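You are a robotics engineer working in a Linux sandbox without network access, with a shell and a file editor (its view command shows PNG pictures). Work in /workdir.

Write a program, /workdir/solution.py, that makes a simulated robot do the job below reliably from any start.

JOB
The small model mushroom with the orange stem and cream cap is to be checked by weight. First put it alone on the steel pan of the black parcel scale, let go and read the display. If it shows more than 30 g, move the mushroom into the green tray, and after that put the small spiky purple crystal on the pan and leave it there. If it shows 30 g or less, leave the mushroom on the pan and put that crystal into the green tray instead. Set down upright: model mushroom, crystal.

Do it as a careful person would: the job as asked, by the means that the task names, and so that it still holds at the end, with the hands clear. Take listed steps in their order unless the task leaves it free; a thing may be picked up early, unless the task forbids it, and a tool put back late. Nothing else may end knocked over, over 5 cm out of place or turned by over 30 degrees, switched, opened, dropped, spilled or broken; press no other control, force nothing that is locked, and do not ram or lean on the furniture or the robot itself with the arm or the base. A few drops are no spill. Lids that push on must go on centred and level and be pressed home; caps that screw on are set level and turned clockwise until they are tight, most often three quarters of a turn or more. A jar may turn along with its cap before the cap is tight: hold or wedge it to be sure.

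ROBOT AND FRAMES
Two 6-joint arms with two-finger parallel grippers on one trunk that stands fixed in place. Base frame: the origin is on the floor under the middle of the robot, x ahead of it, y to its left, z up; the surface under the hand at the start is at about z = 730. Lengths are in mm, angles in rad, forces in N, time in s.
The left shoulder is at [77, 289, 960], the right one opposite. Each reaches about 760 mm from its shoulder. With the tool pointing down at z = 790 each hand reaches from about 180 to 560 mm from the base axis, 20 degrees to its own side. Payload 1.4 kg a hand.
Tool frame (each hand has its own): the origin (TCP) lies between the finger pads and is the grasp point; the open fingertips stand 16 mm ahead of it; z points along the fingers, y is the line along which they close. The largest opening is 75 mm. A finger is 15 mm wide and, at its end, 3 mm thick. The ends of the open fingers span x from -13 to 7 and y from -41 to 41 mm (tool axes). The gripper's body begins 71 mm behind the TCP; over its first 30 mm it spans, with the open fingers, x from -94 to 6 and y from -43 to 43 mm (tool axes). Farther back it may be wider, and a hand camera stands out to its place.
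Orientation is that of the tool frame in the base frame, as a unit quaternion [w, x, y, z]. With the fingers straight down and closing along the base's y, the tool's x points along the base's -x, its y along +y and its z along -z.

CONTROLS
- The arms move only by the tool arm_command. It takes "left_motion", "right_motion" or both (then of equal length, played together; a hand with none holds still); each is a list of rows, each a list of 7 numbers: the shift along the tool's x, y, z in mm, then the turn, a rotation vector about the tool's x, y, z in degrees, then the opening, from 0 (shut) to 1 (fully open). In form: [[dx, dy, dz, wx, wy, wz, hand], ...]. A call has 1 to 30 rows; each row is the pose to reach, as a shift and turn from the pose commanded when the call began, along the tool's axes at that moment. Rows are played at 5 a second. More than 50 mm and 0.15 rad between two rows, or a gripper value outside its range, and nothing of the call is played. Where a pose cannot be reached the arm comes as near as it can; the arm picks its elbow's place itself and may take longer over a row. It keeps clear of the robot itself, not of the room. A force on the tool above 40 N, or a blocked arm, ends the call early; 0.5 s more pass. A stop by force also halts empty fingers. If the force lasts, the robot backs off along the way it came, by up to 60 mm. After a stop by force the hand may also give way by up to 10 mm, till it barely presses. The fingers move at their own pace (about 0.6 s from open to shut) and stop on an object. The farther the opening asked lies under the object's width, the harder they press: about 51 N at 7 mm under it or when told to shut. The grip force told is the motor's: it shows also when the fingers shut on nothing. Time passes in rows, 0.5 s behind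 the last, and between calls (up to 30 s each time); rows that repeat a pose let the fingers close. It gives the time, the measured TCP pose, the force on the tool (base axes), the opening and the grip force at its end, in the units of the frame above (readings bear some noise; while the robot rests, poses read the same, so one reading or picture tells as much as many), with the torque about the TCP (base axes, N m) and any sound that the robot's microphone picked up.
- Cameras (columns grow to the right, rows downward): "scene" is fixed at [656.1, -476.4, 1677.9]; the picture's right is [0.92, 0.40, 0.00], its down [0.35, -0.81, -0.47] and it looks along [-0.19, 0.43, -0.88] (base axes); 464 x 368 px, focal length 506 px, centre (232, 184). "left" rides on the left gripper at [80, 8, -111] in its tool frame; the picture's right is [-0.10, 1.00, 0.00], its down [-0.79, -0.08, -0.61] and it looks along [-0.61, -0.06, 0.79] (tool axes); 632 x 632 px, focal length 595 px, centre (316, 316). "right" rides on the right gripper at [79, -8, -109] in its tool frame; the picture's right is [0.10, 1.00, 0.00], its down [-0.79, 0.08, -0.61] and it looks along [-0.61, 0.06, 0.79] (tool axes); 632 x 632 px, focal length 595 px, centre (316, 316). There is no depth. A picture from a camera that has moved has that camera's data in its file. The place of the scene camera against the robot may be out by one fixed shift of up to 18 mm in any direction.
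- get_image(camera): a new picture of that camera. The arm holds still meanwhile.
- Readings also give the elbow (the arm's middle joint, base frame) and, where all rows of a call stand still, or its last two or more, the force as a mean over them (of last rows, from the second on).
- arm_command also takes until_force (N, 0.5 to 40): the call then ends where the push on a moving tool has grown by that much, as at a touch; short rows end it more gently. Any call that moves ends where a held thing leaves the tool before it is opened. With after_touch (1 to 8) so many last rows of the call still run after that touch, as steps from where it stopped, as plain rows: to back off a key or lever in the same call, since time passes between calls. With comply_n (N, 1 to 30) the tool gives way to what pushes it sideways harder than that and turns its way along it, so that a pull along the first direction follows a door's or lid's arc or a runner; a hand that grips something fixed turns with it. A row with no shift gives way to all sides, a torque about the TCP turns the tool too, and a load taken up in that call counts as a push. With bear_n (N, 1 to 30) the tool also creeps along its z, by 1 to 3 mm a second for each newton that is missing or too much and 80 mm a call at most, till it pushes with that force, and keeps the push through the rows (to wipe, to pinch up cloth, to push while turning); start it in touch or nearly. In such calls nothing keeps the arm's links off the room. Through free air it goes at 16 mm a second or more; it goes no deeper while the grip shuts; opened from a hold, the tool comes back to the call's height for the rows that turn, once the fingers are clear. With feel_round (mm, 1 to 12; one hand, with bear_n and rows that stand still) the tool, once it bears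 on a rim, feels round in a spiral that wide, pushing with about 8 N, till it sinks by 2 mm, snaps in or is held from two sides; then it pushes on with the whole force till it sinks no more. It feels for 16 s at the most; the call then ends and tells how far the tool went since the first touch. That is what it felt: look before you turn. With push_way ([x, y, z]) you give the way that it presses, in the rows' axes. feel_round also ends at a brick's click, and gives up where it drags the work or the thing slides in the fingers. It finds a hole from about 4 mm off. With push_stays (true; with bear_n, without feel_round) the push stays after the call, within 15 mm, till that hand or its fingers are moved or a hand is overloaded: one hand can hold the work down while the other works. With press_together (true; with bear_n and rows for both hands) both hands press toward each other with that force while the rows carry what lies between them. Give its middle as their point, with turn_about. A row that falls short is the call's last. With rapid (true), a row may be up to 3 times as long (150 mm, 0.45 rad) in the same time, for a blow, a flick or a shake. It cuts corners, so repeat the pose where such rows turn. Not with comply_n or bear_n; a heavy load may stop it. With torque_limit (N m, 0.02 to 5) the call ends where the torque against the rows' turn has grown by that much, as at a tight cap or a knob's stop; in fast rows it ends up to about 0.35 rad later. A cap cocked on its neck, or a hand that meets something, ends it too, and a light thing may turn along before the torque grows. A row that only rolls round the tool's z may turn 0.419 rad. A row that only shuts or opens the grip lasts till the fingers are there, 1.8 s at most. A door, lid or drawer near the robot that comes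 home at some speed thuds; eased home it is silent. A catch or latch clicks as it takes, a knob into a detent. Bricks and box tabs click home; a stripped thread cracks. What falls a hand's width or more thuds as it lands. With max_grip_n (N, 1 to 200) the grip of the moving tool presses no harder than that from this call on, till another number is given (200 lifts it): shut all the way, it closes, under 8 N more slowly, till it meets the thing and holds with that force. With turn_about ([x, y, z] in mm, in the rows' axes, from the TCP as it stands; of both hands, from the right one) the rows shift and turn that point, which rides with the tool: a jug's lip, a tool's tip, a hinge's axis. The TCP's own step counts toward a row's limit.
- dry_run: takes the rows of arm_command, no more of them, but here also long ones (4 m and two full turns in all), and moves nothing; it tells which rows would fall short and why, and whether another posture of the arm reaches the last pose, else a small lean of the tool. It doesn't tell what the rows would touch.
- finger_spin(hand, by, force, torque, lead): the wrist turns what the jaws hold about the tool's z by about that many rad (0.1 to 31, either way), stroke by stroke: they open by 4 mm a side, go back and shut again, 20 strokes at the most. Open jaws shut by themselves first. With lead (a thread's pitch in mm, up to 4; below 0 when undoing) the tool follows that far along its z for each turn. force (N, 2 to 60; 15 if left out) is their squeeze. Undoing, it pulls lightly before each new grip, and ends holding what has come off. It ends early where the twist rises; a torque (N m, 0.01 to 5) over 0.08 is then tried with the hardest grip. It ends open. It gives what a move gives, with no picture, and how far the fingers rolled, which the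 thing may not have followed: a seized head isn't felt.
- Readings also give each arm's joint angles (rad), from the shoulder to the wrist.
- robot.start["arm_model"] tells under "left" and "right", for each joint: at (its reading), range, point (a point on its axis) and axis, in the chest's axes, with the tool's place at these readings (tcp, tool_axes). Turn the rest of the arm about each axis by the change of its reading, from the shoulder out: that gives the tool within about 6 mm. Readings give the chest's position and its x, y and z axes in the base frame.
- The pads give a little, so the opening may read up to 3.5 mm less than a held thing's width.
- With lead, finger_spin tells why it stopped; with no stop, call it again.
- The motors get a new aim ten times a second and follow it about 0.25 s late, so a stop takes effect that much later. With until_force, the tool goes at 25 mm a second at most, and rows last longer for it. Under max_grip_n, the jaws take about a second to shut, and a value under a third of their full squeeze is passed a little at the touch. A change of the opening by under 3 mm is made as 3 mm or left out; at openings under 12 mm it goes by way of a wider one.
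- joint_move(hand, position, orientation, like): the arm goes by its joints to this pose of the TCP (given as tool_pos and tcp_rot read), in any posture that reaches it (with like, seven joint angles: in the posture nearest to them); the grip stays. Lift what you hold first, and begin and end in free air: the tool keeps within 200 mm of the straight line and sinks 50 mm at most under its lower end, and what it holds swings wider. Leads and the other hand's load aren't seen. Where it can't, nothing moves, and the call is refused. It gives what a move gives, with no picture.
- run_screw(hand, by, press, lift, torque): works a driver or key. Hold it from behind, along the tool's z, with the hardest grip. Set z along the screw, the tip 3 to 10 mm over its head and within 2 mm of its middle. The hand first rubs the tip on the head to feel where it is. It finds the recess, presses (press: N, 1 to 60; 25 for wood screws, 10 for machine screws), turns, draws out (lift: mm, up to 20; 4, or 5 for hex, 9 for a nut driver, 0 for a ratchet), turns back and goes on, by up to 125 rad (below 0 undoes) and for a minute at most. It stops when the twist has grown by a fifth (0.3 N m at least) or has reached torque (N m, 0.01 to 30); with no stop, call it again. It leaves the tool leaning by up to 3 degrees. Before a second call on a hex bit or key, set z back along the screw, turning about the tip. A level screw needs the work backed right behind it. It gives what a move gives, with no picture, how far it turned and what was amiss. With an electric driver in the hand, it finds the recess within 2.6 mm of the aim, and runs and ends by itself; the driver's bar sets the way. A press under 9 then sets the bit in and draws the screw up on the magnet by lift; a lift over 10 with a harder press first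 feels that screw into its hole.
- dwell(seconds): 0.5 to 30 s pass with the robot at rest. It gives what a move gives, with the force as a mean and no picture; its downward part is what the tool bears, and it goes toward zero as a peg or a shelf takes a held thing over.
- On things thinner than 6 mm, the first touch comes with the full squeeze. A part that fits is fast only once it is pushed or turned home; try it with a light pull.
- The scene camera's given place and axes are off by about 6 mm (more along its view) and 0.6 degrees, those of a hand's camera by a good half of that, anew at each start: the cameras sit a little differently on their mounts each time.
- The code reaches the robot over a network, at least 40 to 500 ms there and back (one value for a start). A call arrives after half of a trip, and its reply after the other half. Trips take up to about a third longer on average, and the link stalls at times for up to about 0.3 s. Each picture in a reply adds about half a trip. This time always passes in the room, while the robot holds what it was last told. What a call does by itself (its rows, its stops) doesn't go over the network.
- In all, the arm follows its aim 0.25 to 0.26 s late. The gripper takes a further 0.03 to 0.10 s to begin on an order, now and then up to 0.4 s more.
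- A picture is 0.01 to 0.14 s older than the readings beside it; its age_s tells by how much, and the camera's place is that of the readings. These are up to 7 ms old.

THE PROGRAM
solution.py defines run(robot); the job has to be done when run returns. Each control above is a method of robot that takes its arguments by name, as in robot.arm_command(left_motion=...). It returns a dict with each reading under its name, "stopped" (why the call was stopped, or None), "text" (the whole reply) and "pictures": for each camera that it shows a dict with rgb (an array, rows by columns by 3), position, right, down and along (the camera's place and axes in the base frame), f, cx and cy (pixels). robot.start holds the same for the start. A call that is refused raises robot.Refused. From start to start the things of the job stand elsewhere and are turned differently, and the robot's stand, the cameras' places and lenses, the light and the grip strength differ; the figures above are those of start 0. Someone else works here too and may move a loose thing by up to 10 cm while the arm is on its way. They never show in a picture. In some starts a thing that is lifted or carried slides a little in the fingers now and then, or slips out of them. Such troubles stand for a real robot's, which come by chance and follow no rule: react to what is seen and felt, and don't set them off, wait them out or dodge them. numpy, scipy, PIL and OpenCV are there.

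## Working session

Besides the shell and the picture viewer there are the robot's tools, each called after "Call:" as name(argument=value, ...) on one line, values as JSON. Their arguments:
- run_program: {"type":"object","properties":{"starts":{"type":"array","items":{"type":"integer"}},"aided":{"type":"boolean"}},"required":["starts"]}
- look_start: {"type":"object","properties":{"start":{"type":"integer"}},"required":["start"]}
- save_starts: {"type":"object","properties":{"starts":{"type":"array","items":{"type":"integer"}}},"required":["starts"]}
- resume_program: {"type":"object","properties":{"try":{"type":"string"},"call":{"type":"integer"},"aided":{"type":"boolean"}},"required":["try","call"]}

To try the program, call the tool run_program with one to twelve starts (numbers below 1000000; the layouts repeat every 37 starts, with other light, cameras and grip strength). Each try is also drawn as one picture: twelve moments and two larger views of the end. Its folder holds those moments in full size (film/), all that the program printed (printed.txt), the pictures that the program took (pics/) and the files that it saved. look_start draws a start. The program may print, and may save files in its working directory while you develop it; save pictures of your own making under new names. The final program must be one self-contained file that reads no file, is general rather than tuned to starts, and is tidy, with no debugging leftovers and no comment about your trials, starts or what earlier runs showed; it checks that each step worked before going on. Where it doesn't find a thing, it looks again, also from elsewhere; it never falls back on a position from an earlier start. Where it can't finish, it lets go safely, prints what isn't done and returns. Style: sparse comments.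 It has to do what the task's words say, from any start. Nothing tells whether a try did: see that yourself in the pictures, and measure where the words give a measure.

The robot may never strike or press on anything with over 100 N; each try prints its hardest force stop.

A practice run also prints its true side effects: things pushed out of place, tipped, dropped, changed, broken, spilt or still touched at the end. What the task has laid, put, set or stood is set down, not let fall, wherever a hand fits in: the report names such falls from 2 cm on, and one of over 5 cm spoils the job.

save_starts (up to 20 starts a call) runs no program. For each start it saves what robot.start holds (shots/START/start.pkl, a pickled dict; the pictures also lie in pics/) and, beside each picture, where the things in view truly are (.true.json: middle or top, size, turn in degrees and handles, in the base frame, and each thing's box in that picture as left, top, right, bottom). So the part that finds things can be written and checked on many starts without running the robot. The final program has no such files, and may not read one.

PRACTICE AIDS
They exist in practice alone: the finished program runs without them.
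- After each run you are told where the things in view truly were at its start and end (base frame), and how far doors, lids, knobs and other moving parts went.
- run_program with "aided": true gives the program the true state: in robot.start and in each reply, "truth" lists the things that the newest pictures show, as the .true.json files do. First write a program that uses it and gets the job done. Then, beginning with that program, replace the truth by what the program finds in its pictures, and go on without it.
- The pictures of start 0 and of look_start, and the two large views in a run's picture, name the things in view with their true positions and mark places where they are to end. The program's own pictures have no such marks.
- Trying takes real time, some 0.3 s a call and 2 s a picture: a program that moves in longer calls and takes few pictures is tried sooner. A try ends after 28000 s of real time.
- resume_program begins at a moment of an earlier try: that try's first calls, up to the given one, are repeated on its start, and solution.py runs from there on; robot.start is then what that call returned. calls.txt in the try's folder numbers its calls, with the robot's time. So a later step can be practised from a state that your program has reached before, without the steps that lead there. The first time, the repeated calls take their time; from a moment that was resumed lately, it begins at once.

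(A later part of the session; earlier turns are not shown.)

View /tmp/m414.png

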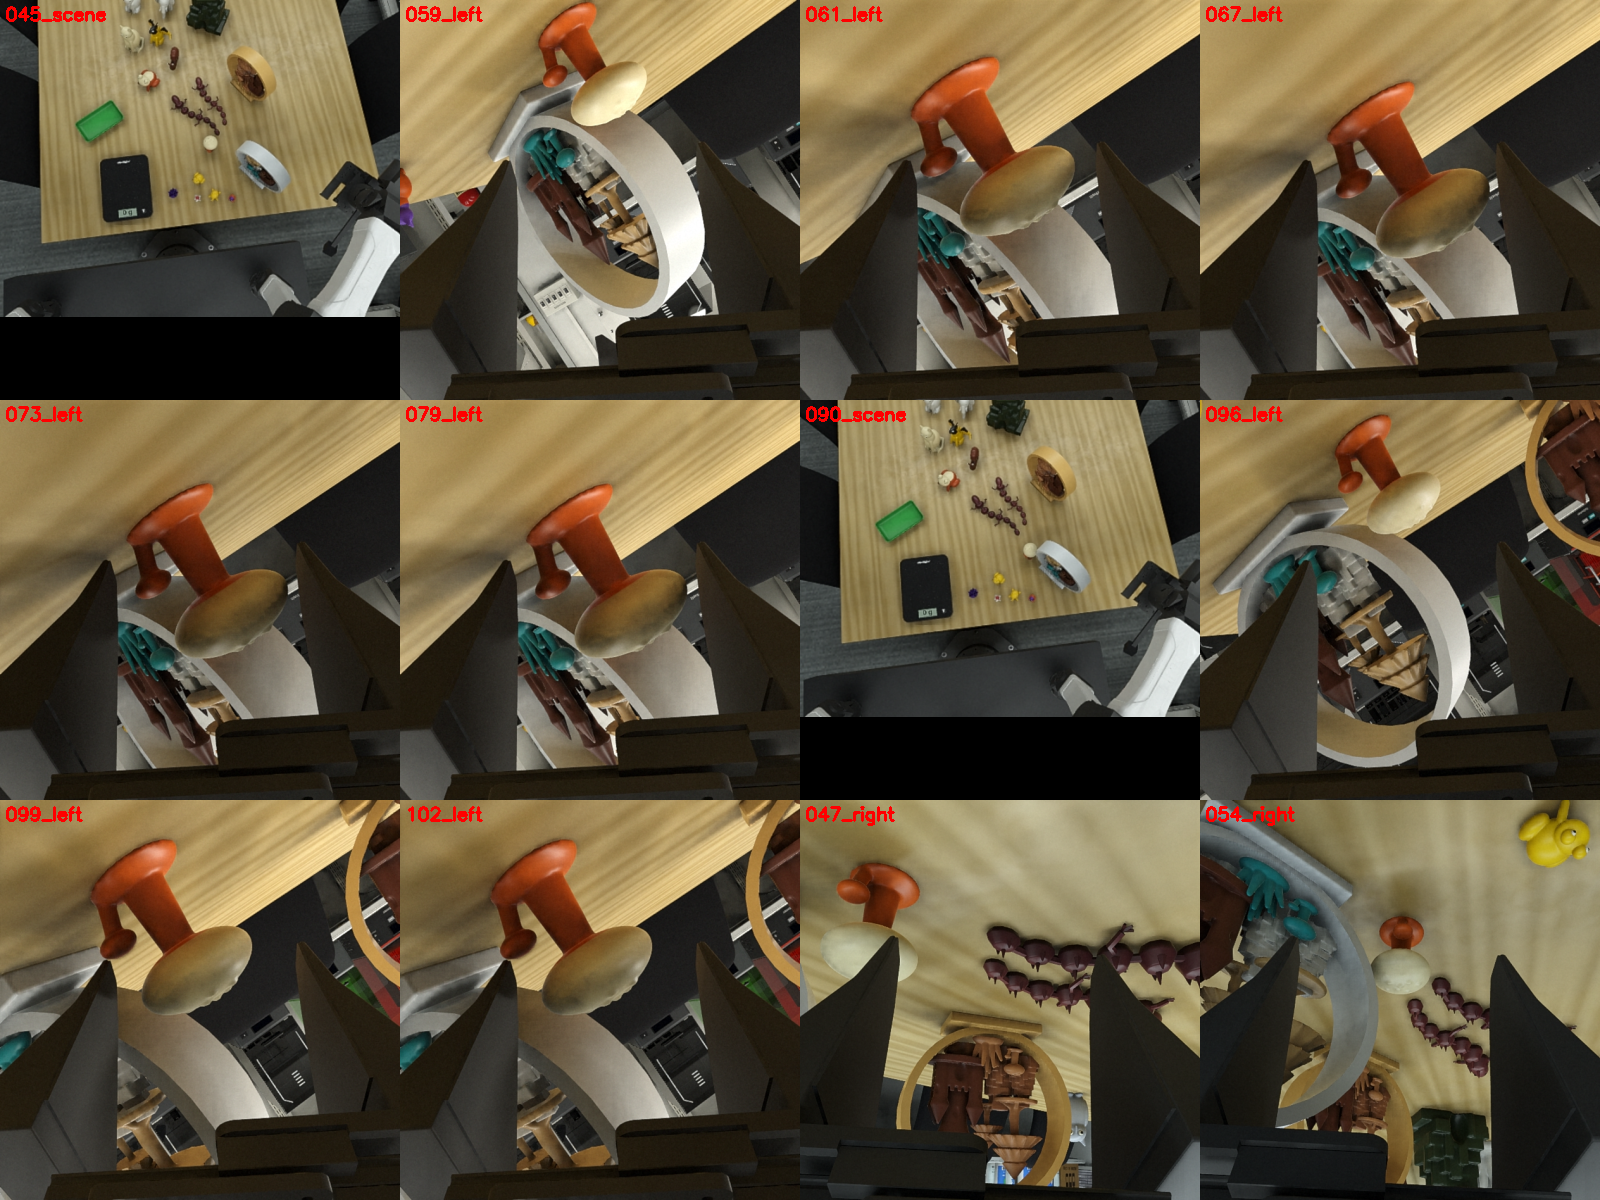

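Call:
run_program(starts=[467,468,469,471,472,473,474,476,477,478,479,480])

```text
start 467: the program ran to its end; ended at 208 s after 158 calls; force stops 0; side effects: ring scene was pushed out of place; picture: runs/059_start467/film.png
truly, at the start (base frame, mm): model mushroom middle [535.0, -159.0, 761.0], turned -151.0 degrees; parcel scale pan top [418.0, 140.0, 748.0], turned -90.0 degrees; finished parts tray middle [591.0, 142.0, 740.0], turned -95.0 degrees; model crystal middle [437.0, 15.0, 751.0], turned 161.0 degrees; parcel scale middle [400.0, 140.0, 739.0], turned -90.0 degrees; ring diorama middle [400.0, -315.0, 829.0], turned -142.0 degrees; parcel scale tare button middle [314.0, 85.0, 749.0], slid to -0.0 (shut 0.0, open 2.0); model cat middle [319.0, -218.0, 750.0], turned -126.0 degrees; model penguin middle [335.0, -100.0, 747.0], turned -144.0 degrees; model frog middle [400.0, -110.0, 745.0], turned -142.0 degrees; model turtle middle [336.0, -158.0, 738.0], turned -121.0 degrees; second jointed lizard sixth link middle [595.0, -230.0, 735.0], turned to -14.0 degrees (shut -30.0, open 30.0); first jointed lizard sixth link middle [560.0, -198.0, 735.0], turned to -14.0 degrees (shut -30.0, open 30.0); ring diorama middle [720.0, -330.0, 829.0], turned -145.0 degrees; second jointed lizard fifth link middle [622.0, -229.0, 735.0], turned to -22.0 degrees (shut -30.0, open 30.0); first jointed lizard fifth link middle [588.0, -186.0, 736.0], turned to -22.0 degrees (shut -30.0, open 30.0)
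truly, at the end (base frame, mm): model mushroom middle [591.0, 146.0, 765.0], turned -108.0 degrees; parcel scale pan top [418.0, 140.0, 748.0], turned -90.0 degrees; finished parts tray middle [591.0, 148.0, 740.0], turned -92.0 degrees; model crystal middle [412.0, 146.0, 769.0], turned 173.0 degrees; model cat middle [319.0, -218.0, 750.0], turned -126.0 degrees; model turtle middle [336.0, -158.0, 738.0], turned -121.0 degrees
truly, parts that move: parcel scale tare button slides from 0 (shut) to 2 (open) mm: -0 at the start, -0 to -0 on the way, -0 at the end; second jointed lizard sixth link turns from -30 (shut) to 30 (open) degrees: -14 at the start, -14 to -14 on the way, -14 at the end; first jointed lizard sixth link turns from -30 (shut) to 30 (open) degrees: -14 at the start, -14 to -14 on the way, -14 at the end; second jointed lizard fifth link turns from -30 (shut) to 30 (open) degrees: -22 at the start, -22 to -22 on the way, -22 at the end; first jointed lizard fifth link turns from -30 (shut) to 30 (open) degrees: -22 at the start, -23.7 to -22 on the way, -23.7 at the end; first jointed lizard fourth link turns from -30 (shut) to 30 (open) degrees: -16 at the start, -29.8 to -16 on the way, -29.8 at the end; first jointed lizard third link turns from -30 (shut) to 30 (open) degrees: 8 at the start, 4.4 to 8 on the way, 4.4 at the end; first jointed lizard second link turns from -30 (shut) to 30 (open) degrees: 18 at the start, 18 to 22.3 on the way, 22.3 at the end
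Trying again: the right arm fell short.
The display shows 55 g.
Done.

start 468: the simulator could not run this start; take another

start 469: the program ran to its end; ended at 176 s after 130 calls; force stops 0; side effects: none; picture: runs/059_start469/film.png
truly, at the start (base frame, mm): model mushroom middle [464.0, -227.0, 761.0], turned -105.0 degrees; parcel scale pan top [468.0, 90.0, 748.0], turned -90.0 degrees; finished parts tray middle [680.0, 134.0, 740.0], turned -93.0 degrees; model crystal middle [402.0, -83.0, 751.0], turned -42.0 degrees; parcel scale middle [450.0, 90.0, 739.0], turned -90.0 degrees; parcel scale tare button middle [364.0, 35.0, 749.0], slid to -0.0 (shut 0.0, open 2.0); ring diorama middle [450.0, -365.0, 829.0], turned -142.0 degrees; model cat middle [369.0, -268.0, 750.0], turned -126.0 degrees; model turtle middle [386.0, -208.0, 738.0], turned -121.0 degrees; model penguin middle [385.0, -150.0, 747.0], turned -144.0 degrees; model frog middle [450.0, -160.0, 745.0], turned -142.0 degrees
truly, at the end (base frame, mm): model mushroom middle [683.0, 134.0, 765.0], turned 19.0 degrees; parcel scale pan top [468.0, 90.0, 748.0], turned -90.0 degrees; finished parts tray middle [680.0, 134.0, 740.0], turned -93.0 degrees; model crystal middle [467.0, 94.0, 769.0], turned -23.0 degrees; ring diorama middle [450.0, -365.0, 829.0], turned -142.0 degrees; model cat middle [369.0, -268.0, 750.0], turned -126.0 degrees; model turtle middle [386.0, -208.0, 738.0], turned -121.0 degrees; model penguin middle [385.0, -150.0, 747.0], turned -144.0 degrees
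truly, parts that move: parcel scale tare button slides from 0 (shut) to 2 (open) mm: -0 at the start, -0 to -0 on the way, -0 at the end; first jointed lizard sixth link turns from -30 (shut) to 30 (open) degrees: -14 at the start, -14 to -14 on the way, -14 at the end; first jointed lizard fifth link turns from -30 (shut) to 30 (open) degrees: -22 at the start, -22 to -22 on the way, -22 at the end; first jointed lizard fourth link turns from -30 (shut) to 30 (open) degrees: -16 at the start, -16 to -16 on the way, -16 at the end; second jointed lizard sixth link turns from -30 (shut) to 30 (open) degrees: -14 at the start, -14 to -14 on the way, -14 at the end; first jointed lizard third link turns from -30 (shut) to 30 (open) degrees: 8 at the start, 8 to 8 on the way, 8 at the end; first jointed lizard second link turns from -30 (shut) to 30 (open) degrees: 18 at the start, 18 to 18 on the way, 18 at the end; second jointed lizard fifth link turns from -30 (shut) to 30 (open) degrees: -22 at the start, -22 to -22 on the way, -22 at the end
The display shows 55 g.
Done.

start 471: the program ran to its end; ended at 191 s after 157 calls; force stops 0; side effects: none; picture: runs/059_start471/film.png
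truly, at the start (base frame, mm): model mushroom middle [526.0, -173.0, 761.0], turned 75.0 degrees; parcel scale pan top [468.0, 140.0, 748.0], turned -90.0 degrees; finished parts tray middle [640.0, 87.0, 740.0], turned 94.0 degrees; model crystal middle [528.0, 8.0, 751.0], turned 164.0 degrees; ring diorama middle [450.0, -315.0, 829.0], turned -142.0 degrees; parcel scale tare button middle [364.0, 85.0, 749.0], slid to -0.0 (shut 0.0, open 2.0); parcel scale middle [450.0, 140.0, 739.0], turned -90.0 degrees; model cat middle [369.0, -218.0, 750.0], turned -126.0 degrees; model penguin middle [385.0, -100.0, 747.0], turned -144.0 degrees; model turtle middle [386.0, -158.0, 738.0], turned -121.0 degrees; model frog middle [450.0, -110.0, 745.0], turned -142.0 degrees; first jointed lizard sixth link middle [610.0, -198.0, 735.0], turned to -14.0 degrees (shut -30.0, open 30.0)
truly, at the end (base frame, mm): model mushroom middle [646.0, 86.0, 765.0], turned 115.0 degrees; parcel scale pan top [468.0, 140.0, 748.0], turned -90.0 degrees; finished parts tray middle [640.0, 87.0, 740.0], turned 94.0 degrees; model crystal middle [463.0, 140.0, 769.0], turned 174.0 degrees; ring diorama middle [450.0, -315.0, 829.0], turned -142.0 degrees; model cat middle [369.0, -218.0, 750.0], turned -126.0 degrees
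truly, parts that move: parcel scale tare button slides from 0 (shut) to 2 (open) mm: -0 at the start, -0 to -0 on the way, -0 at the end; first jointed lizard sixth link turns from -30 (shut) to 30 (open) degrees: -14 at the start, -14 to -14 on the way, -14 at the end; first jointed lizard fifth link turns from -30 (shut) to 30 (open) degrees: -22 at the start, -22 to -22 on the way, -22 at the end; second jointed lizard sixth link turns from -30 (shut) to 30 (open) degrees: -14 at the start, -14 to -14 on the way, -14 at the end; first jointed lizard fourth link turns from -30 (shut) to 30 (open) degrees: -16 at the start, -16 to -16 on the way, -16 at the end; first jointed lizard third link turns from -30 (shut) to 30 (open) degrees: 8 at the start, 8 to 8 on the way, 8 at the end; first jointed lizard second link turns from -30 (shut) to 30 (open) degrees: 18 at the start, 18 to 18 on the way, 18 at the end; second jointed lizard fifth link turns from -30 (shut) to 30 (open) degrees: -22 at the start, -22 to -22 on the way, -22 at the end
The display shows 55 g.
Done.

start 472: the program ran to its end; ended at 217 s after 158 calls; force stops 0; side effects: none; picture: runs/059_start472/film.png
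truly, at the start (base frame, mm): model mushroom middle [539.0, -185.0, 761.0], turned 75.0 degrees; parcel scale pan top [468.0, 140.0, 748.0], turned -90.0 degrees; finished parts tray middle [711.0, 117.0, 740.0], turned -98.0 degrees; model crystal middle [544.0, -17.0, 751.0], turned -9.0 degrees; parcel scale middle [450.0, 140.0, 739.0], turned -90.0 degrees; parcel scale tare button middle [364.0, 85.0, 749.0], slid to -0.0 (shut 0.0, open 2.0); ring diorama middle [450.0, -315.0, 829.0], turned -142.0 degrees; model cat middle [370.0, -218.0, 750.0], turned -126.0 degrees; model penguin middle [385.0, -100.0, 747.0], turned -144.0 degrees; model frog middle [450.0, -110.0, 745.0], turned -142.0 degrees; model turtle middle [386.0, -158.0, 738.0], turned -121.0 degrees
truly, at the end (base frame, mm): model mushroom middle [713.0, 114.0, 765.0], turned 96.0 degrees; parcel scale pan top [468.0, 140.0, 748.0], turned -90.0 degrees; finished parts tray middle [711.0, 117.0, 740.0], turned -98.0 degrees; model crystal middle [473.0, 139.0, 769.0], turned 3.0 degrees; ring diorama middle [450.0, -315.0, 829.0], turned -142.0 degrees; model cat middle [370.0, -218.0, 750.0], turned -126.0 degrees
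truly, parts that move: parcel scale tare button slides from 0 (shut) to 2 (open) mm: -0 at the start, -0 to -0 on the way, -0 at the end; first jointed lizard sixth link turns from -30 (shut) to 30 (open) degrees: -14 at the start, -14 to -14 on the way, -14 at the end; first jointed lizard fifth link turns from -30 (shut) to 30 (open) degrees: -22 at the start, -22 to -22 on the way, -22 at the end; first jointed lizard fourth link turns from -30 (shut) to 30 (open) degrees: -16 at the start, -16 to -16 on the way, -16 at the end; second jointed lizard sixth link turns from -30 (shut) to 30 (open) degrees: -14 at the start, -14 to -14 on the way, -14 at the end; first jointed lizard third link turns from -30 (shut) to 30 (open) degrees: 8 at the start, 8 to 8 on the way, 8 at the end; first jointed lizard second link turns from -30 (shut) to 30 (open) degrees: 18 at the start, 18 to 18 on the way, 18 at the end; first jointed lizard first link turns from -30 (shut) to 30 (open) degrees: 14 at the start, 14 to 14 on the way, 14 at the end
Trying again: the mushroom is not where it was.
The display shows 55 g.
Done.

start 473: the program ran to its end; ended at 183 s after 153 calls; force stops 0; side effects: flexi was pushed out of place; ring scene was pushed out of place; picture: runs/059_start473/film.png
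truly, at the start (base frame, mm): model mushroom middle [578.0, -105.0, 761.0], turned -118.0 degrees; parcel scale pan top [468.0, 140.0, 748.0], turned -90.0 degrees; finished parts tray middle [636.0, 84.0, 740.0], turned 82.0 degrees; model crystal middle [504.0, 17.0, 751.0], turned 148.0 degrees; ring diorama middle [450.0, -315.0, 829.0], turned -142.0 degrees; parcel scale tare button middle [364.0, 85.0, 749.0], slid to -0.0 (shut 0.0, open 2.0); parcel scale middle [450.0, 140.0, 739.0], turned -90.0 degrees; model cat middle [369.0, -218.0, 750.0], turned -126.0 degrees; model penguin middle [385.0, -100.0, 747.0], turned -144.0 degrees; model turtle middle [386.0, -158.0, 738.0], turned -121.0 degrees; model frog middle [450.0, -110.0, 745.0], turned -142.0 degrees; first jointed lizard sixth link middle [610.0, -198.0, 735.0], turned to -14.0 degrees (shut -30.0, open 30.0)
truly, at the end (base frame, mm): model mushroom middle [635.0, 83.0, 765.0], turned -97.0 degrees; parcel scale pan top [468.0, 140.0, 748.0], turned -90.0 degrees; finished parts tray middle [636.0, 84.0, 740.0], turned 82.0 degrees; model crystal middle [458.0, 141.0, 769.0], turned 160.0 degrees; model cat middle [369.0, -218.0, 750.0], turned -126.0 degrees
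truly, parts that move: parcel scale tare button slides from 0 (shut) to 2 (open) mm: -0 at the start, -0 to -0 on the way, -0 at the end; first jointed lizard sixth link turns from -30 (shut) to 30 (open) degrees: -14 at the start, -30 to -14 on the way, -30 at the end; second jointed lizard sixth link turns from -30 (shut) to 30 (open) degrees: -14 at the start, -14 to -14 on the way, -14 at the end; first jointed lizard fifth link turns from -30 (shut) to 30 (open) degrees: -22 at the start, -30 to -22 on the way, -30 at the end; first jointed lizard fourth link turns from -30 (shut) to 30 (open) degrees: -16 at the start, -30 to -16 on the way, -30 at the end; first jointed lizard third link turns from -30 (shut) to 30 (open) degrees: 8 at the start, -30 to 8 on the way, -30 at the end; first jointed lizard second link turns from -30 (shut) to 30 (open) degrees: 18 at the start, 18 to 22.2 on the way, 22.2 at the end; second jointed lizard fifth link turns from -30 (shut) to 30 (open) degrees: -22 at the start, -22 to -22 on the way, -22 at the end
The display shows 55 g.
Done.

start 474: the program ran to its end; ended at 227 s after 148 calls; force stops 0; side effects: none; picture: runs/059_start474/film.png
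truly, at the start (base frame, mm): model mushroom middle [535.0, -147.0, 761.0], turned -28.0 degrees; parcel scale pan top [418.0, 90.0, 748.0], turned -90.0 degrees; finished parts tray middle [625.0, 163.0, 740.0], turned 9.0 degrees; model crystal middle [434.0, -93.0, 751.0], turned -15.0 degrees; ring diorama middle [400.0, -365.0, 829.0], turned -142.0 degrees; parcel scale middle [400.0, 90.0, 739.0], turned -90.0 degrees; parcel scale tare button middle [314.0, 35.0, 749.0], slid to -0.0 (shut 0.0, open 2.0); model turtle middle [336.0, -208.0, 738.0], turned -121.0 degrees; model penguin middle [335.0, -150.0, 747.0], turned -144.0 degrees; model frog middle [400.0, -160.0, 745.0], turned -142.0 degrees; first jointed lizard sixth link middle [560.0, -248.0, 735.0], turned to -14.0 degrees (shut -30.0, open 30.0); second jointed lizard sixth link middle [595.0, -280.0, 735.0], turned to -14.0 degrees (shut -30.0, open 30.0); second jointed lizard fifth link middle [622.0, -279.0, 735.0], turned to -22.0 degrees (shut -30.0, open 30.0); ring diorama middle [720.0, -380.0, 829.0], turned -145.0 degrees; first jointed lizard fifth link middle [587.0, -236.0, 736.0], turned to -22.0 degrees (shut -30.0, open 30.0); second jointed lizard fourth link middle [648.0, -269.0, 736.0], turned to -16.0 degrees (shut -30.0, open 30.0)
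truly, at the end (base frame, mm): model mushroom middle [632.0, 159.0, 765.0], turned -7.0 degrees; parcel scale pan top [418.0, 90.0, 748.0], turned -90.0 degrees; finished parts tray middle [625.0, 163.0, 740.0], turned 9.0 degrees; model crystal middle [419.0, 91.0, 769.0], turned 4.0 degrees; ring diorama middle [400.0, -365.0, 829.0], turned -142.0 degrees; model turtle middle [336.0, -208.0, 738.0], turned -121.0 degrees; model penguin middle [335.0, -150.0, 747.0], turned -144.0 degrees; model frog middle [400.0, -160.0, 745.0], turned -142.0 degrees
truly, parts that move: parcel scale tare button slides from 0 (shut) to 2 (open) mm: -0 at the start, -0 to -0 on the way, -0 at the end; first jointed lizard sixth link turns from -30 (shut) to 30 (open) degrees: -14 at the start, -14 to -14 on the way, -14 at the end; second jointed lizard sixth link turns from -30 (shut) to 30 (open) degrees: -14 at the start, -14 to -14 on the way, -14 at the end; second jointed lizard fifth link turns from -30 (shut) to 30 (open) degrees: -22 at the start, -22 to -22 on the way, -22 at the end; first jointed lizard fifth link turns from -30 (shut) to 30 (open) degrees: -22 at the start, -22 to -22 on the way, -22 at the end; second jointed lizard fourth link turns from -30 (shut) to 30 (open) degrees: -16 at the start, -16 to -16 on the way, -16 at the end; first jointed lizard first link turns from -30 (shut) to 30 (open) degrees: 14 at the start, 14 to 14 on the way, 14 at the end; first jointed lizard second link turns from -30 (shut) to 30 (open) degrees: 18 at the start, 18 to 18 on the way, 18 at the end
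The display shows 55 g.
Done.

start 476: the program ran to its end; ended at 149 s after 133 calls; force stops 0; side effects: none; picture: runs/059_start476/film.png
truly, at the start (base frame, mm): model mushroom middle [517.0, -161.0, 761.0], turned -88.0 degrees; parcel scale pan top [418.0, 90.0, 748.0], turned -90.0 degrees; finished parts tray middle [609.0, 171.0, 740.0], turned -131.0 degrees; model crystal middle [524.0, -102.0, 751.0], turned 11.0 degrees; ring diorama middle [400.0, -365.0, 829.0], turned -142.0 degrees; model cat middle [319.0, -268.0, 750.0], turned -126.0 degrees; parcel scale tare button middle [314.0, 35.0, 749.0], slid to -0.0 (shut 0.0, open 2.0); parcel scale middle [400.0, 90.0, 739.0], turned -90.0 degrees; model turtle middle [336.0, -208.0, 738.0], turned -121.0 degrees; model penguin middle [335.0, -150.0, 747.0], turned -144.0 degrees; model frog middle [400.0, -160.0, 745.0], turned -142.0 degrees; first jointed lizard sixth link middle [560.0, -248.0, 735.0], turned to -14.0 degrees (shut -30.0, open 30.0); first jointed lizard fifth link middle [587.0, -236.0, 736.0], turned to -22.0 degrees (shut -30.0, open 30.0)
truly, at the end (base frame, mm): model mushroom middle [607.0, 172.0, 765.0], turned -115.0 degrees; parcel scale pan top [418.0, 90.0, 748.0], turned -90.0 degrees; finished parts tray middle [609.0, 171.0, 740.0], turned -131.0 degrees; model crystal middle [413.0, 85.0, 769.0], turned 43.0 degrees; ring diorama middle [400.0, -365.0, 829.0], turned -142.0 degrees; model cat middle [319.0, -268.0, 750.0], turned -126.0 degrees; model turtle middle [336.0, -208.0, 738.0], turned -121.0 degrees; model penguin middle [335.0, -150.0, 747.0], turned -144.0 degrees; model frog middle [400.0, -160.0, 745.0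], turned -142.0 degrees
truly, parts that move: parcel scale tare button slides from 0 (shut) to 2 (open) mm: -0 at the start, -0 to -0 on the way, -0 at the end; first jointed lizard sixth link turns from -30 (shut) to 30 (open) degrees: -14 at the start, -14 to -14 on the way, -14 at the end; first jointed lizard fifth link turns from -30 (shut) to 30 (open) degrees: -22 at the start, -22 to -22 on the way, -22 at the end; first jointed lizard fourth link turns from -30 (shut) to 30 (open) degrees: -16 at the start, -16 to -16 on the way, -16 at the end; first jointed lizard third link turns from -30 (shut) to 30 (open) degrees: 8 at the start, 8 to 8 on the way, 8 at the end; first jointed lizard second link turns from -30 (shut) to 30 (open) degrees: 18 at the start, 18 to 18 on the way, 18 at the end; second jointed lizard sixth link turns from -30 (shut) to 30 (open) degrees: -14 at the start, -14 to -14 on the way, -14 at the end; second jointed lizard fifth link turns from -30 (shut) to 30 (open) degrees: -22 at the start, -22 to -22 on the way, -22 at the end
The display shows 55 g.
Done.

start 477: the program ran to its end; ended at 200 s after 154 calls; force stops 0; side effects: none; picture: runs/059_start477/film.png
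truly, at the start (base frame, mm): model mushroom middle [631.0, -159.0, 761.0], turned -6.0 degrees; parcel scale pan top [518.0, 140.0, 748.0], turned -90.0 degrees; finished parts tray middle [732.0, 151.0, 740.0], turned -2.0 degrees; model crystal middle [516.0, 4.0, 751.0], turned 14.0 degrees; parcel scale tare button middle [414.0, 85.0, 749.0], slid to -0.0 (shut 0.0, open 2.0); parcel scale middle [500.0, 140.0, 739.0], turned -90.0 degrees; ring diorama middle [500.0, -315.0, 829.0], turned -142.0 degrees; model cat middle [420.0, -218.0, 750.0], turned -126.0 degrees; model penguin middle [435.0, -100.0, 747.0], turned -144.0 degrees; model frog middle [500.0, -110.0, 745.0], turned -142.0 degrees; model turtle middle [436.0, -158.0, 738.0], turned -121.0 degrees
truly, at the end (base frame, mm): model mushroom middle [723.0, 145.0, 765.0], turned -7.0 degrees; parcel scale pan top [518.0, 140.0, 748.0], turned -90.0 degrees; finished parts tray middle [732.0, 151.0, 740.0], turned -2.0 degrees; model crystal middle [522.0, 143.0, 769.0], turned 28.0 degrees; ring diorama middle [500.0, -315.0, 829.0], turned -142.0 degrees; model cat middle [420.0, -218.0, 750.0], turned -126.0 degrees
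truly, parts that move: parcel scale tare button slides from 0 (shut) to 2 (open) mm: -0 at the start, -0 to -0 on the way, -0 at the end; first jointed lizard sixth link turns from -30 (shut) to 30 (open) degrees: -14 at the start, -14 to -14 on the way, -14 at the end; first jointed lizard fifth link turns from -30 (shut) to 30 (open) degrees: -22 at the start, -22 to -22 on the way, -22 at the end; first jointed lizard fourth link turns from -30 (shut) to 30 (open) degrees: -16 at the start, -16 to -16 on the way, -16 at the end; second jointed lizard sixth link turns from -30 (shut) to 30 (open) degrees: -14 at the start, -14 to -14 on the way, -14 at the end; first jointed lizard third link turns from -30 (shut) to 30 (open) degrees: 8 at the start, 8 to 8 on the way, 8 at the end; first jointed lizard second link turns from -30 (shut) to 30 (open) degrees: 18 at the start, 18 to 18 on the way, 18 at the end; second jointed lizard fifth link turns from -30 (shut) to 30 (open) degrees: -22 at the start, -22 to -22 on the way, -22 at the end
Trying again: the mushroom is not where it was.
The display shows 55 g.
Done.

start 478: the program ran to its end; ended at 175 s after 130 calls; force stops 0; side effects: none; picture: runs/059_start478/film.png
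truly, at the start (base frame, mm): model mushroom middle [633.0, -165.0, 761.0], turned 12.0 degrees; parcel scale pan top [518.0, 140.0, 748.0], turned -90.0 degrees; finished parts tray middle [718.0, 92.0, 740.0], turned -95.0 degrees; model crystal middle [503.0, -8.0, 751.0], turned -140.0 degrees; ring diorama middle [500.0, -315.0, 829.0], turned -142.0 degrees; parcel scale tare button middle [414.0, 85.0, 749.0], slid to -0.0 (shut 0.0, open 2.0); parcel scale middle [500.0, 140.0, 739.0], turned -90.0 degrees; model cat middle [420.0, -218.0, 750.0], turned -126.0 degrees; model penguin middle [435.0, -100.0, 747.0], turned -144.0 degrees; model turtle middle [436.0, -158.0, 738.0], turned -121.0 degrees; model frog middle [500.0, -110.0, 745.0], turned -142.0 degrees
truly, at the end (base frame, mm): model mushroom middle [721.0, 93.0, 765.0], turned 68.0 degrees; parcel scale pan top [518.0, 140.0, 748.0], turned -90.0 degrees; finished parts tray middle [718.0, 92.0, 740.0], turned -95.0 degrees; model crystal middle [532.0, 132.0, 769.0], turned -124.0 degrees; ring diorama middle [500.0, -315.0, 829.0], turned -142.0 degrees; model cat middle [420.0, -218.0, 750.0], turned -126.0 degrees
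truly, parts that move: parcel scale tare button slides from 0 (shut) to 2 (open) mm: -0 at the start, -0 to -0 on the way, -0 at the end; first jointed lizard sixth link turns from -30 (shut) to 30 (open) degrees: -14 at the start, -14 to -14 on the way, -14 at the end; first jointed lizard fifth link turns from -30 (shut) to 30 (open) degrees: -22 at the start, -22 to -22 on the way, -22 at the end; second jointed lizard sixth link turns from -30 (shut) to 30 (open) degrees: -14 at the start, -14 to -14 on the way, -14 at the end; first jointed lizard fourth link turns from -30 (shut) to 30 (open) degrees: -16 at the start, -16 to -16 on the way, -16 at the end; first jointed lizard third link turns from -30 (shut) to 30 (open) degrees: 8 at the start, 8 to 8 on the way, 8 at the end; first jointed lizard second link turns from -30 (shut) to 30 (open) degrees: 18 at the start, 18 to 18 on the way, 18 at the end; second jointed lizard fifth link turns from -30 (shut) to 30 (open) degrees: -22 at the start, -22 to -22 on the way, -22 at the end
The display shows 55 g.
Done.

start 479: the program ran to its end; ended at 176 s after 138 calls; force stops 0; side effects: none; picture: runs/059_start479/film.png
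truly, at the start (base frame, mm): model mushroom middle [548.0, -285.0, 761.0], turned -91.0 degrees; parcel scale pan top [518.0, 40.0, 748.0], turned -90.0 degrees; finished parts tray middle [729.0, -2.0, 740.0], turned -158.0 degrees; model crystal middle [537.0, -95.0, 751.0], turned 40.0 degrees; parcel scale tare button middle [414.0, -15.0, 749.0], slid to -0.0 (shut 0.0, open 2.0); ring diorama middle [500.0, -415.0, 829.0], turned -142.0 degrees; parcel scale middle [500.0, 40.0, 739.0], turned -90.0 degrees; model cat middle [419.0, -318.0, 750.0], turned -126.0 degrees; model turtle middle [436.0, -258.0, 738.0], turned -121.0 degrees; model penguin middle [435.0, -200.0, 747.0], turned -144.0 degrees; model frog middle [500.0, -210.0, 745.0], turned -142.0 degrees
truly, at the end (base frame, mm): model mushroom middle [692.0, -18.0, 765.0], turned 25.0 degrees; parcel scale pan top [518.0, 40.0, 748.0], turned -90.0 degrees; finished parts tray middle [729.0, -2.0, 740.0], turned -158.0 degrees; model crystal middle [527.0, 28.0, 769.0], turned 50.0 degrees; ring diorama middle [500.0, -415.0, 829.0], turned -142.0 degrees; model cat middle [419.0, -318.0, 750.0], turned -126.0 degrees; model turtle middle [436.0, -258.0, 738.0], turned -121.0 degrees; model penguin middle [435.0, -200.0, 747.0], turned -144.0 degrees
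truly, parts that move: parcel scale tare button slides from 0 (shut) to 2 (open) mm: -0 at the start, -0 to -0 on the way, -0 at the end; first jointed lizard sixth link turns from -30 (shut) to 30 (open) degrees: -14 at the start, -14 to -14 on the way, -14 at the end; first jointed lizard fifth link turns from -30 (shut) to 30 (open) degrees: -22 at the start, -22 to -22 on the way, -22 at the end; first jointed lizard fourth link turns from -30 (shut) to 30 (open) degrees: -16 at the start, -16 to -16 on the way, -16 at the end; first jointed lizard third link turns from -30 (shut) to 30 (open) degrees: 8 at the start, 8 to 8 on the way, 8 at the end; first jointed lizard second link turns from -30 (shut) to 30 (open) degrees: 18 at the start, 18 to 18 on the way, 18 at the end; second jointed lizard sixth link turns from -30 (shut) to 30 (open) degrees: -14 at the start, -14 to -14 on the way, -14 at the end; second jointed lizard fifth link turns from -30 (shut) to 30 (open) degrees: -22 at the start, -22 to -22 on the way, -22 at the end
The display shows 55 g.
Trying again: the mushroom is not where it was set down.
Done.

start 480: the program ran to its end; ended at 248 s after 146 calls; force stops 0; side effects: none; picture: runs/059_start480/film.png
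truly, at the start (base frame, mm): model mushroom middle [525.0, -181.0, 761.0], turned -139.0 degrees; parcel scale pan top [418.0, 90.0, 748.0], turned -90.0 degrees; finished parts tray middle [593.0, 141.0, 740.0], turned -92.0 degrees; model crystal middle [418.0, -66.0, 751.0], turned -154.0 degrees; ring diorama middle [400.0, -365.0, 829.0], turned -142.0 degrees; parcel scale middle [400.0, 90.0, 739.0], turned -90.0 degrees; parcel scale tare button middle [314.0, 35.0, 749.0], slid to -0.0 (shut 0.0, open 2.0); model cat middle [319.0, -268.0, 750.0], turned -126.0 degrees; model penguin middle [335.0, -150.0, 747.0], turned -144.0 degrees; model turtle middle [336.0, -208.0, 738.0], turned -121.0 degrees; model frog middle [400.0, -160.0, 745.0], turned -142.0 degrees; first jointed lizard sixth link middle [560.0, -248.0, 735.0], turned to -14.0 degrees (shut -30.0, open 30.0); second jointed lizard sixth link middle [595.0, -280.0, 735.0], turned to -14.0 degrees (shut -30.0, open 30.0); first jointed lizard fifth link middle [587.0, -236.0, 736.0], turned to -22.0 degrees (shut -30.0, open 30.0); ring diorama middle [720.0, -380.0, 829.0], turned -145.0 degrees
truly, at the end (base frame, mm): model mushroom middle [588.0, 138.0, 765.0], turned -91.0 degrees; parcel scale pan top [418.0, 90.0, 748.0], turned -90.0 degrees; finished parts tray middle [593.0, 141.0, 740.0], turned -92.0 degrees; model crystal middle [423.0, 84.0, 769.0], turned -139.0 degrees; ring diorama middle [400.0, -365.0, 829.0], turned -142.0 degrees; model cat middle [319.0, -268.0, 750.0], turned -126.0 degrees; model turtle middle [336.0, -208.0, 738.0], turned -121.0 degrees; model penguin middle [335.0, -150.0, 747.0], turned -144.0 degrees; model frog middle [400.0, -160.0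, 745.0], turned -142.0 degrees
truly, parts that move: parcel scale tare button slides from 0 (shut) to 2 (open) mm: -0 at the start, -0 to -0 on the way, -0 at the end; first jointed lizard sixth link turns from -30 (shut) to 30 (open) degrees: -14 at the start, -14 to -14 on the way, -14 at the end; second jointed lizard sixth link turns from -30 (shut) to 30 (open) degrees: -14 at the start, -14 to -14 on the way, -14 at the end; first jointed lizard fifth link turns from -30 (shut) to 30 (open) degrees: -22 at the start, -22 to -22 on the way, -22 at the end; first jointed lizard fourth link turns from -30 (shut) to 30 (open) degrees: -16 at the start, -16 to -16 on the way, -16 at the end; first jointed lizard third link turns from -30 (shut) to 30 (open) degrees: 8 at the start, 8 to 8 on the way, 8 at the end; first jointed lizard second link turns from -30 (shut) to 30 (open) degrees: 18 at the start, 18 to 18 on the way, 18 at the end; second jointed lizard fifth link turns from -30 (shut) to 30 (open) degrees: -22 at the start, -22 to -22 on the way, -22 at the end
The display shows 55 g.
Done.
```

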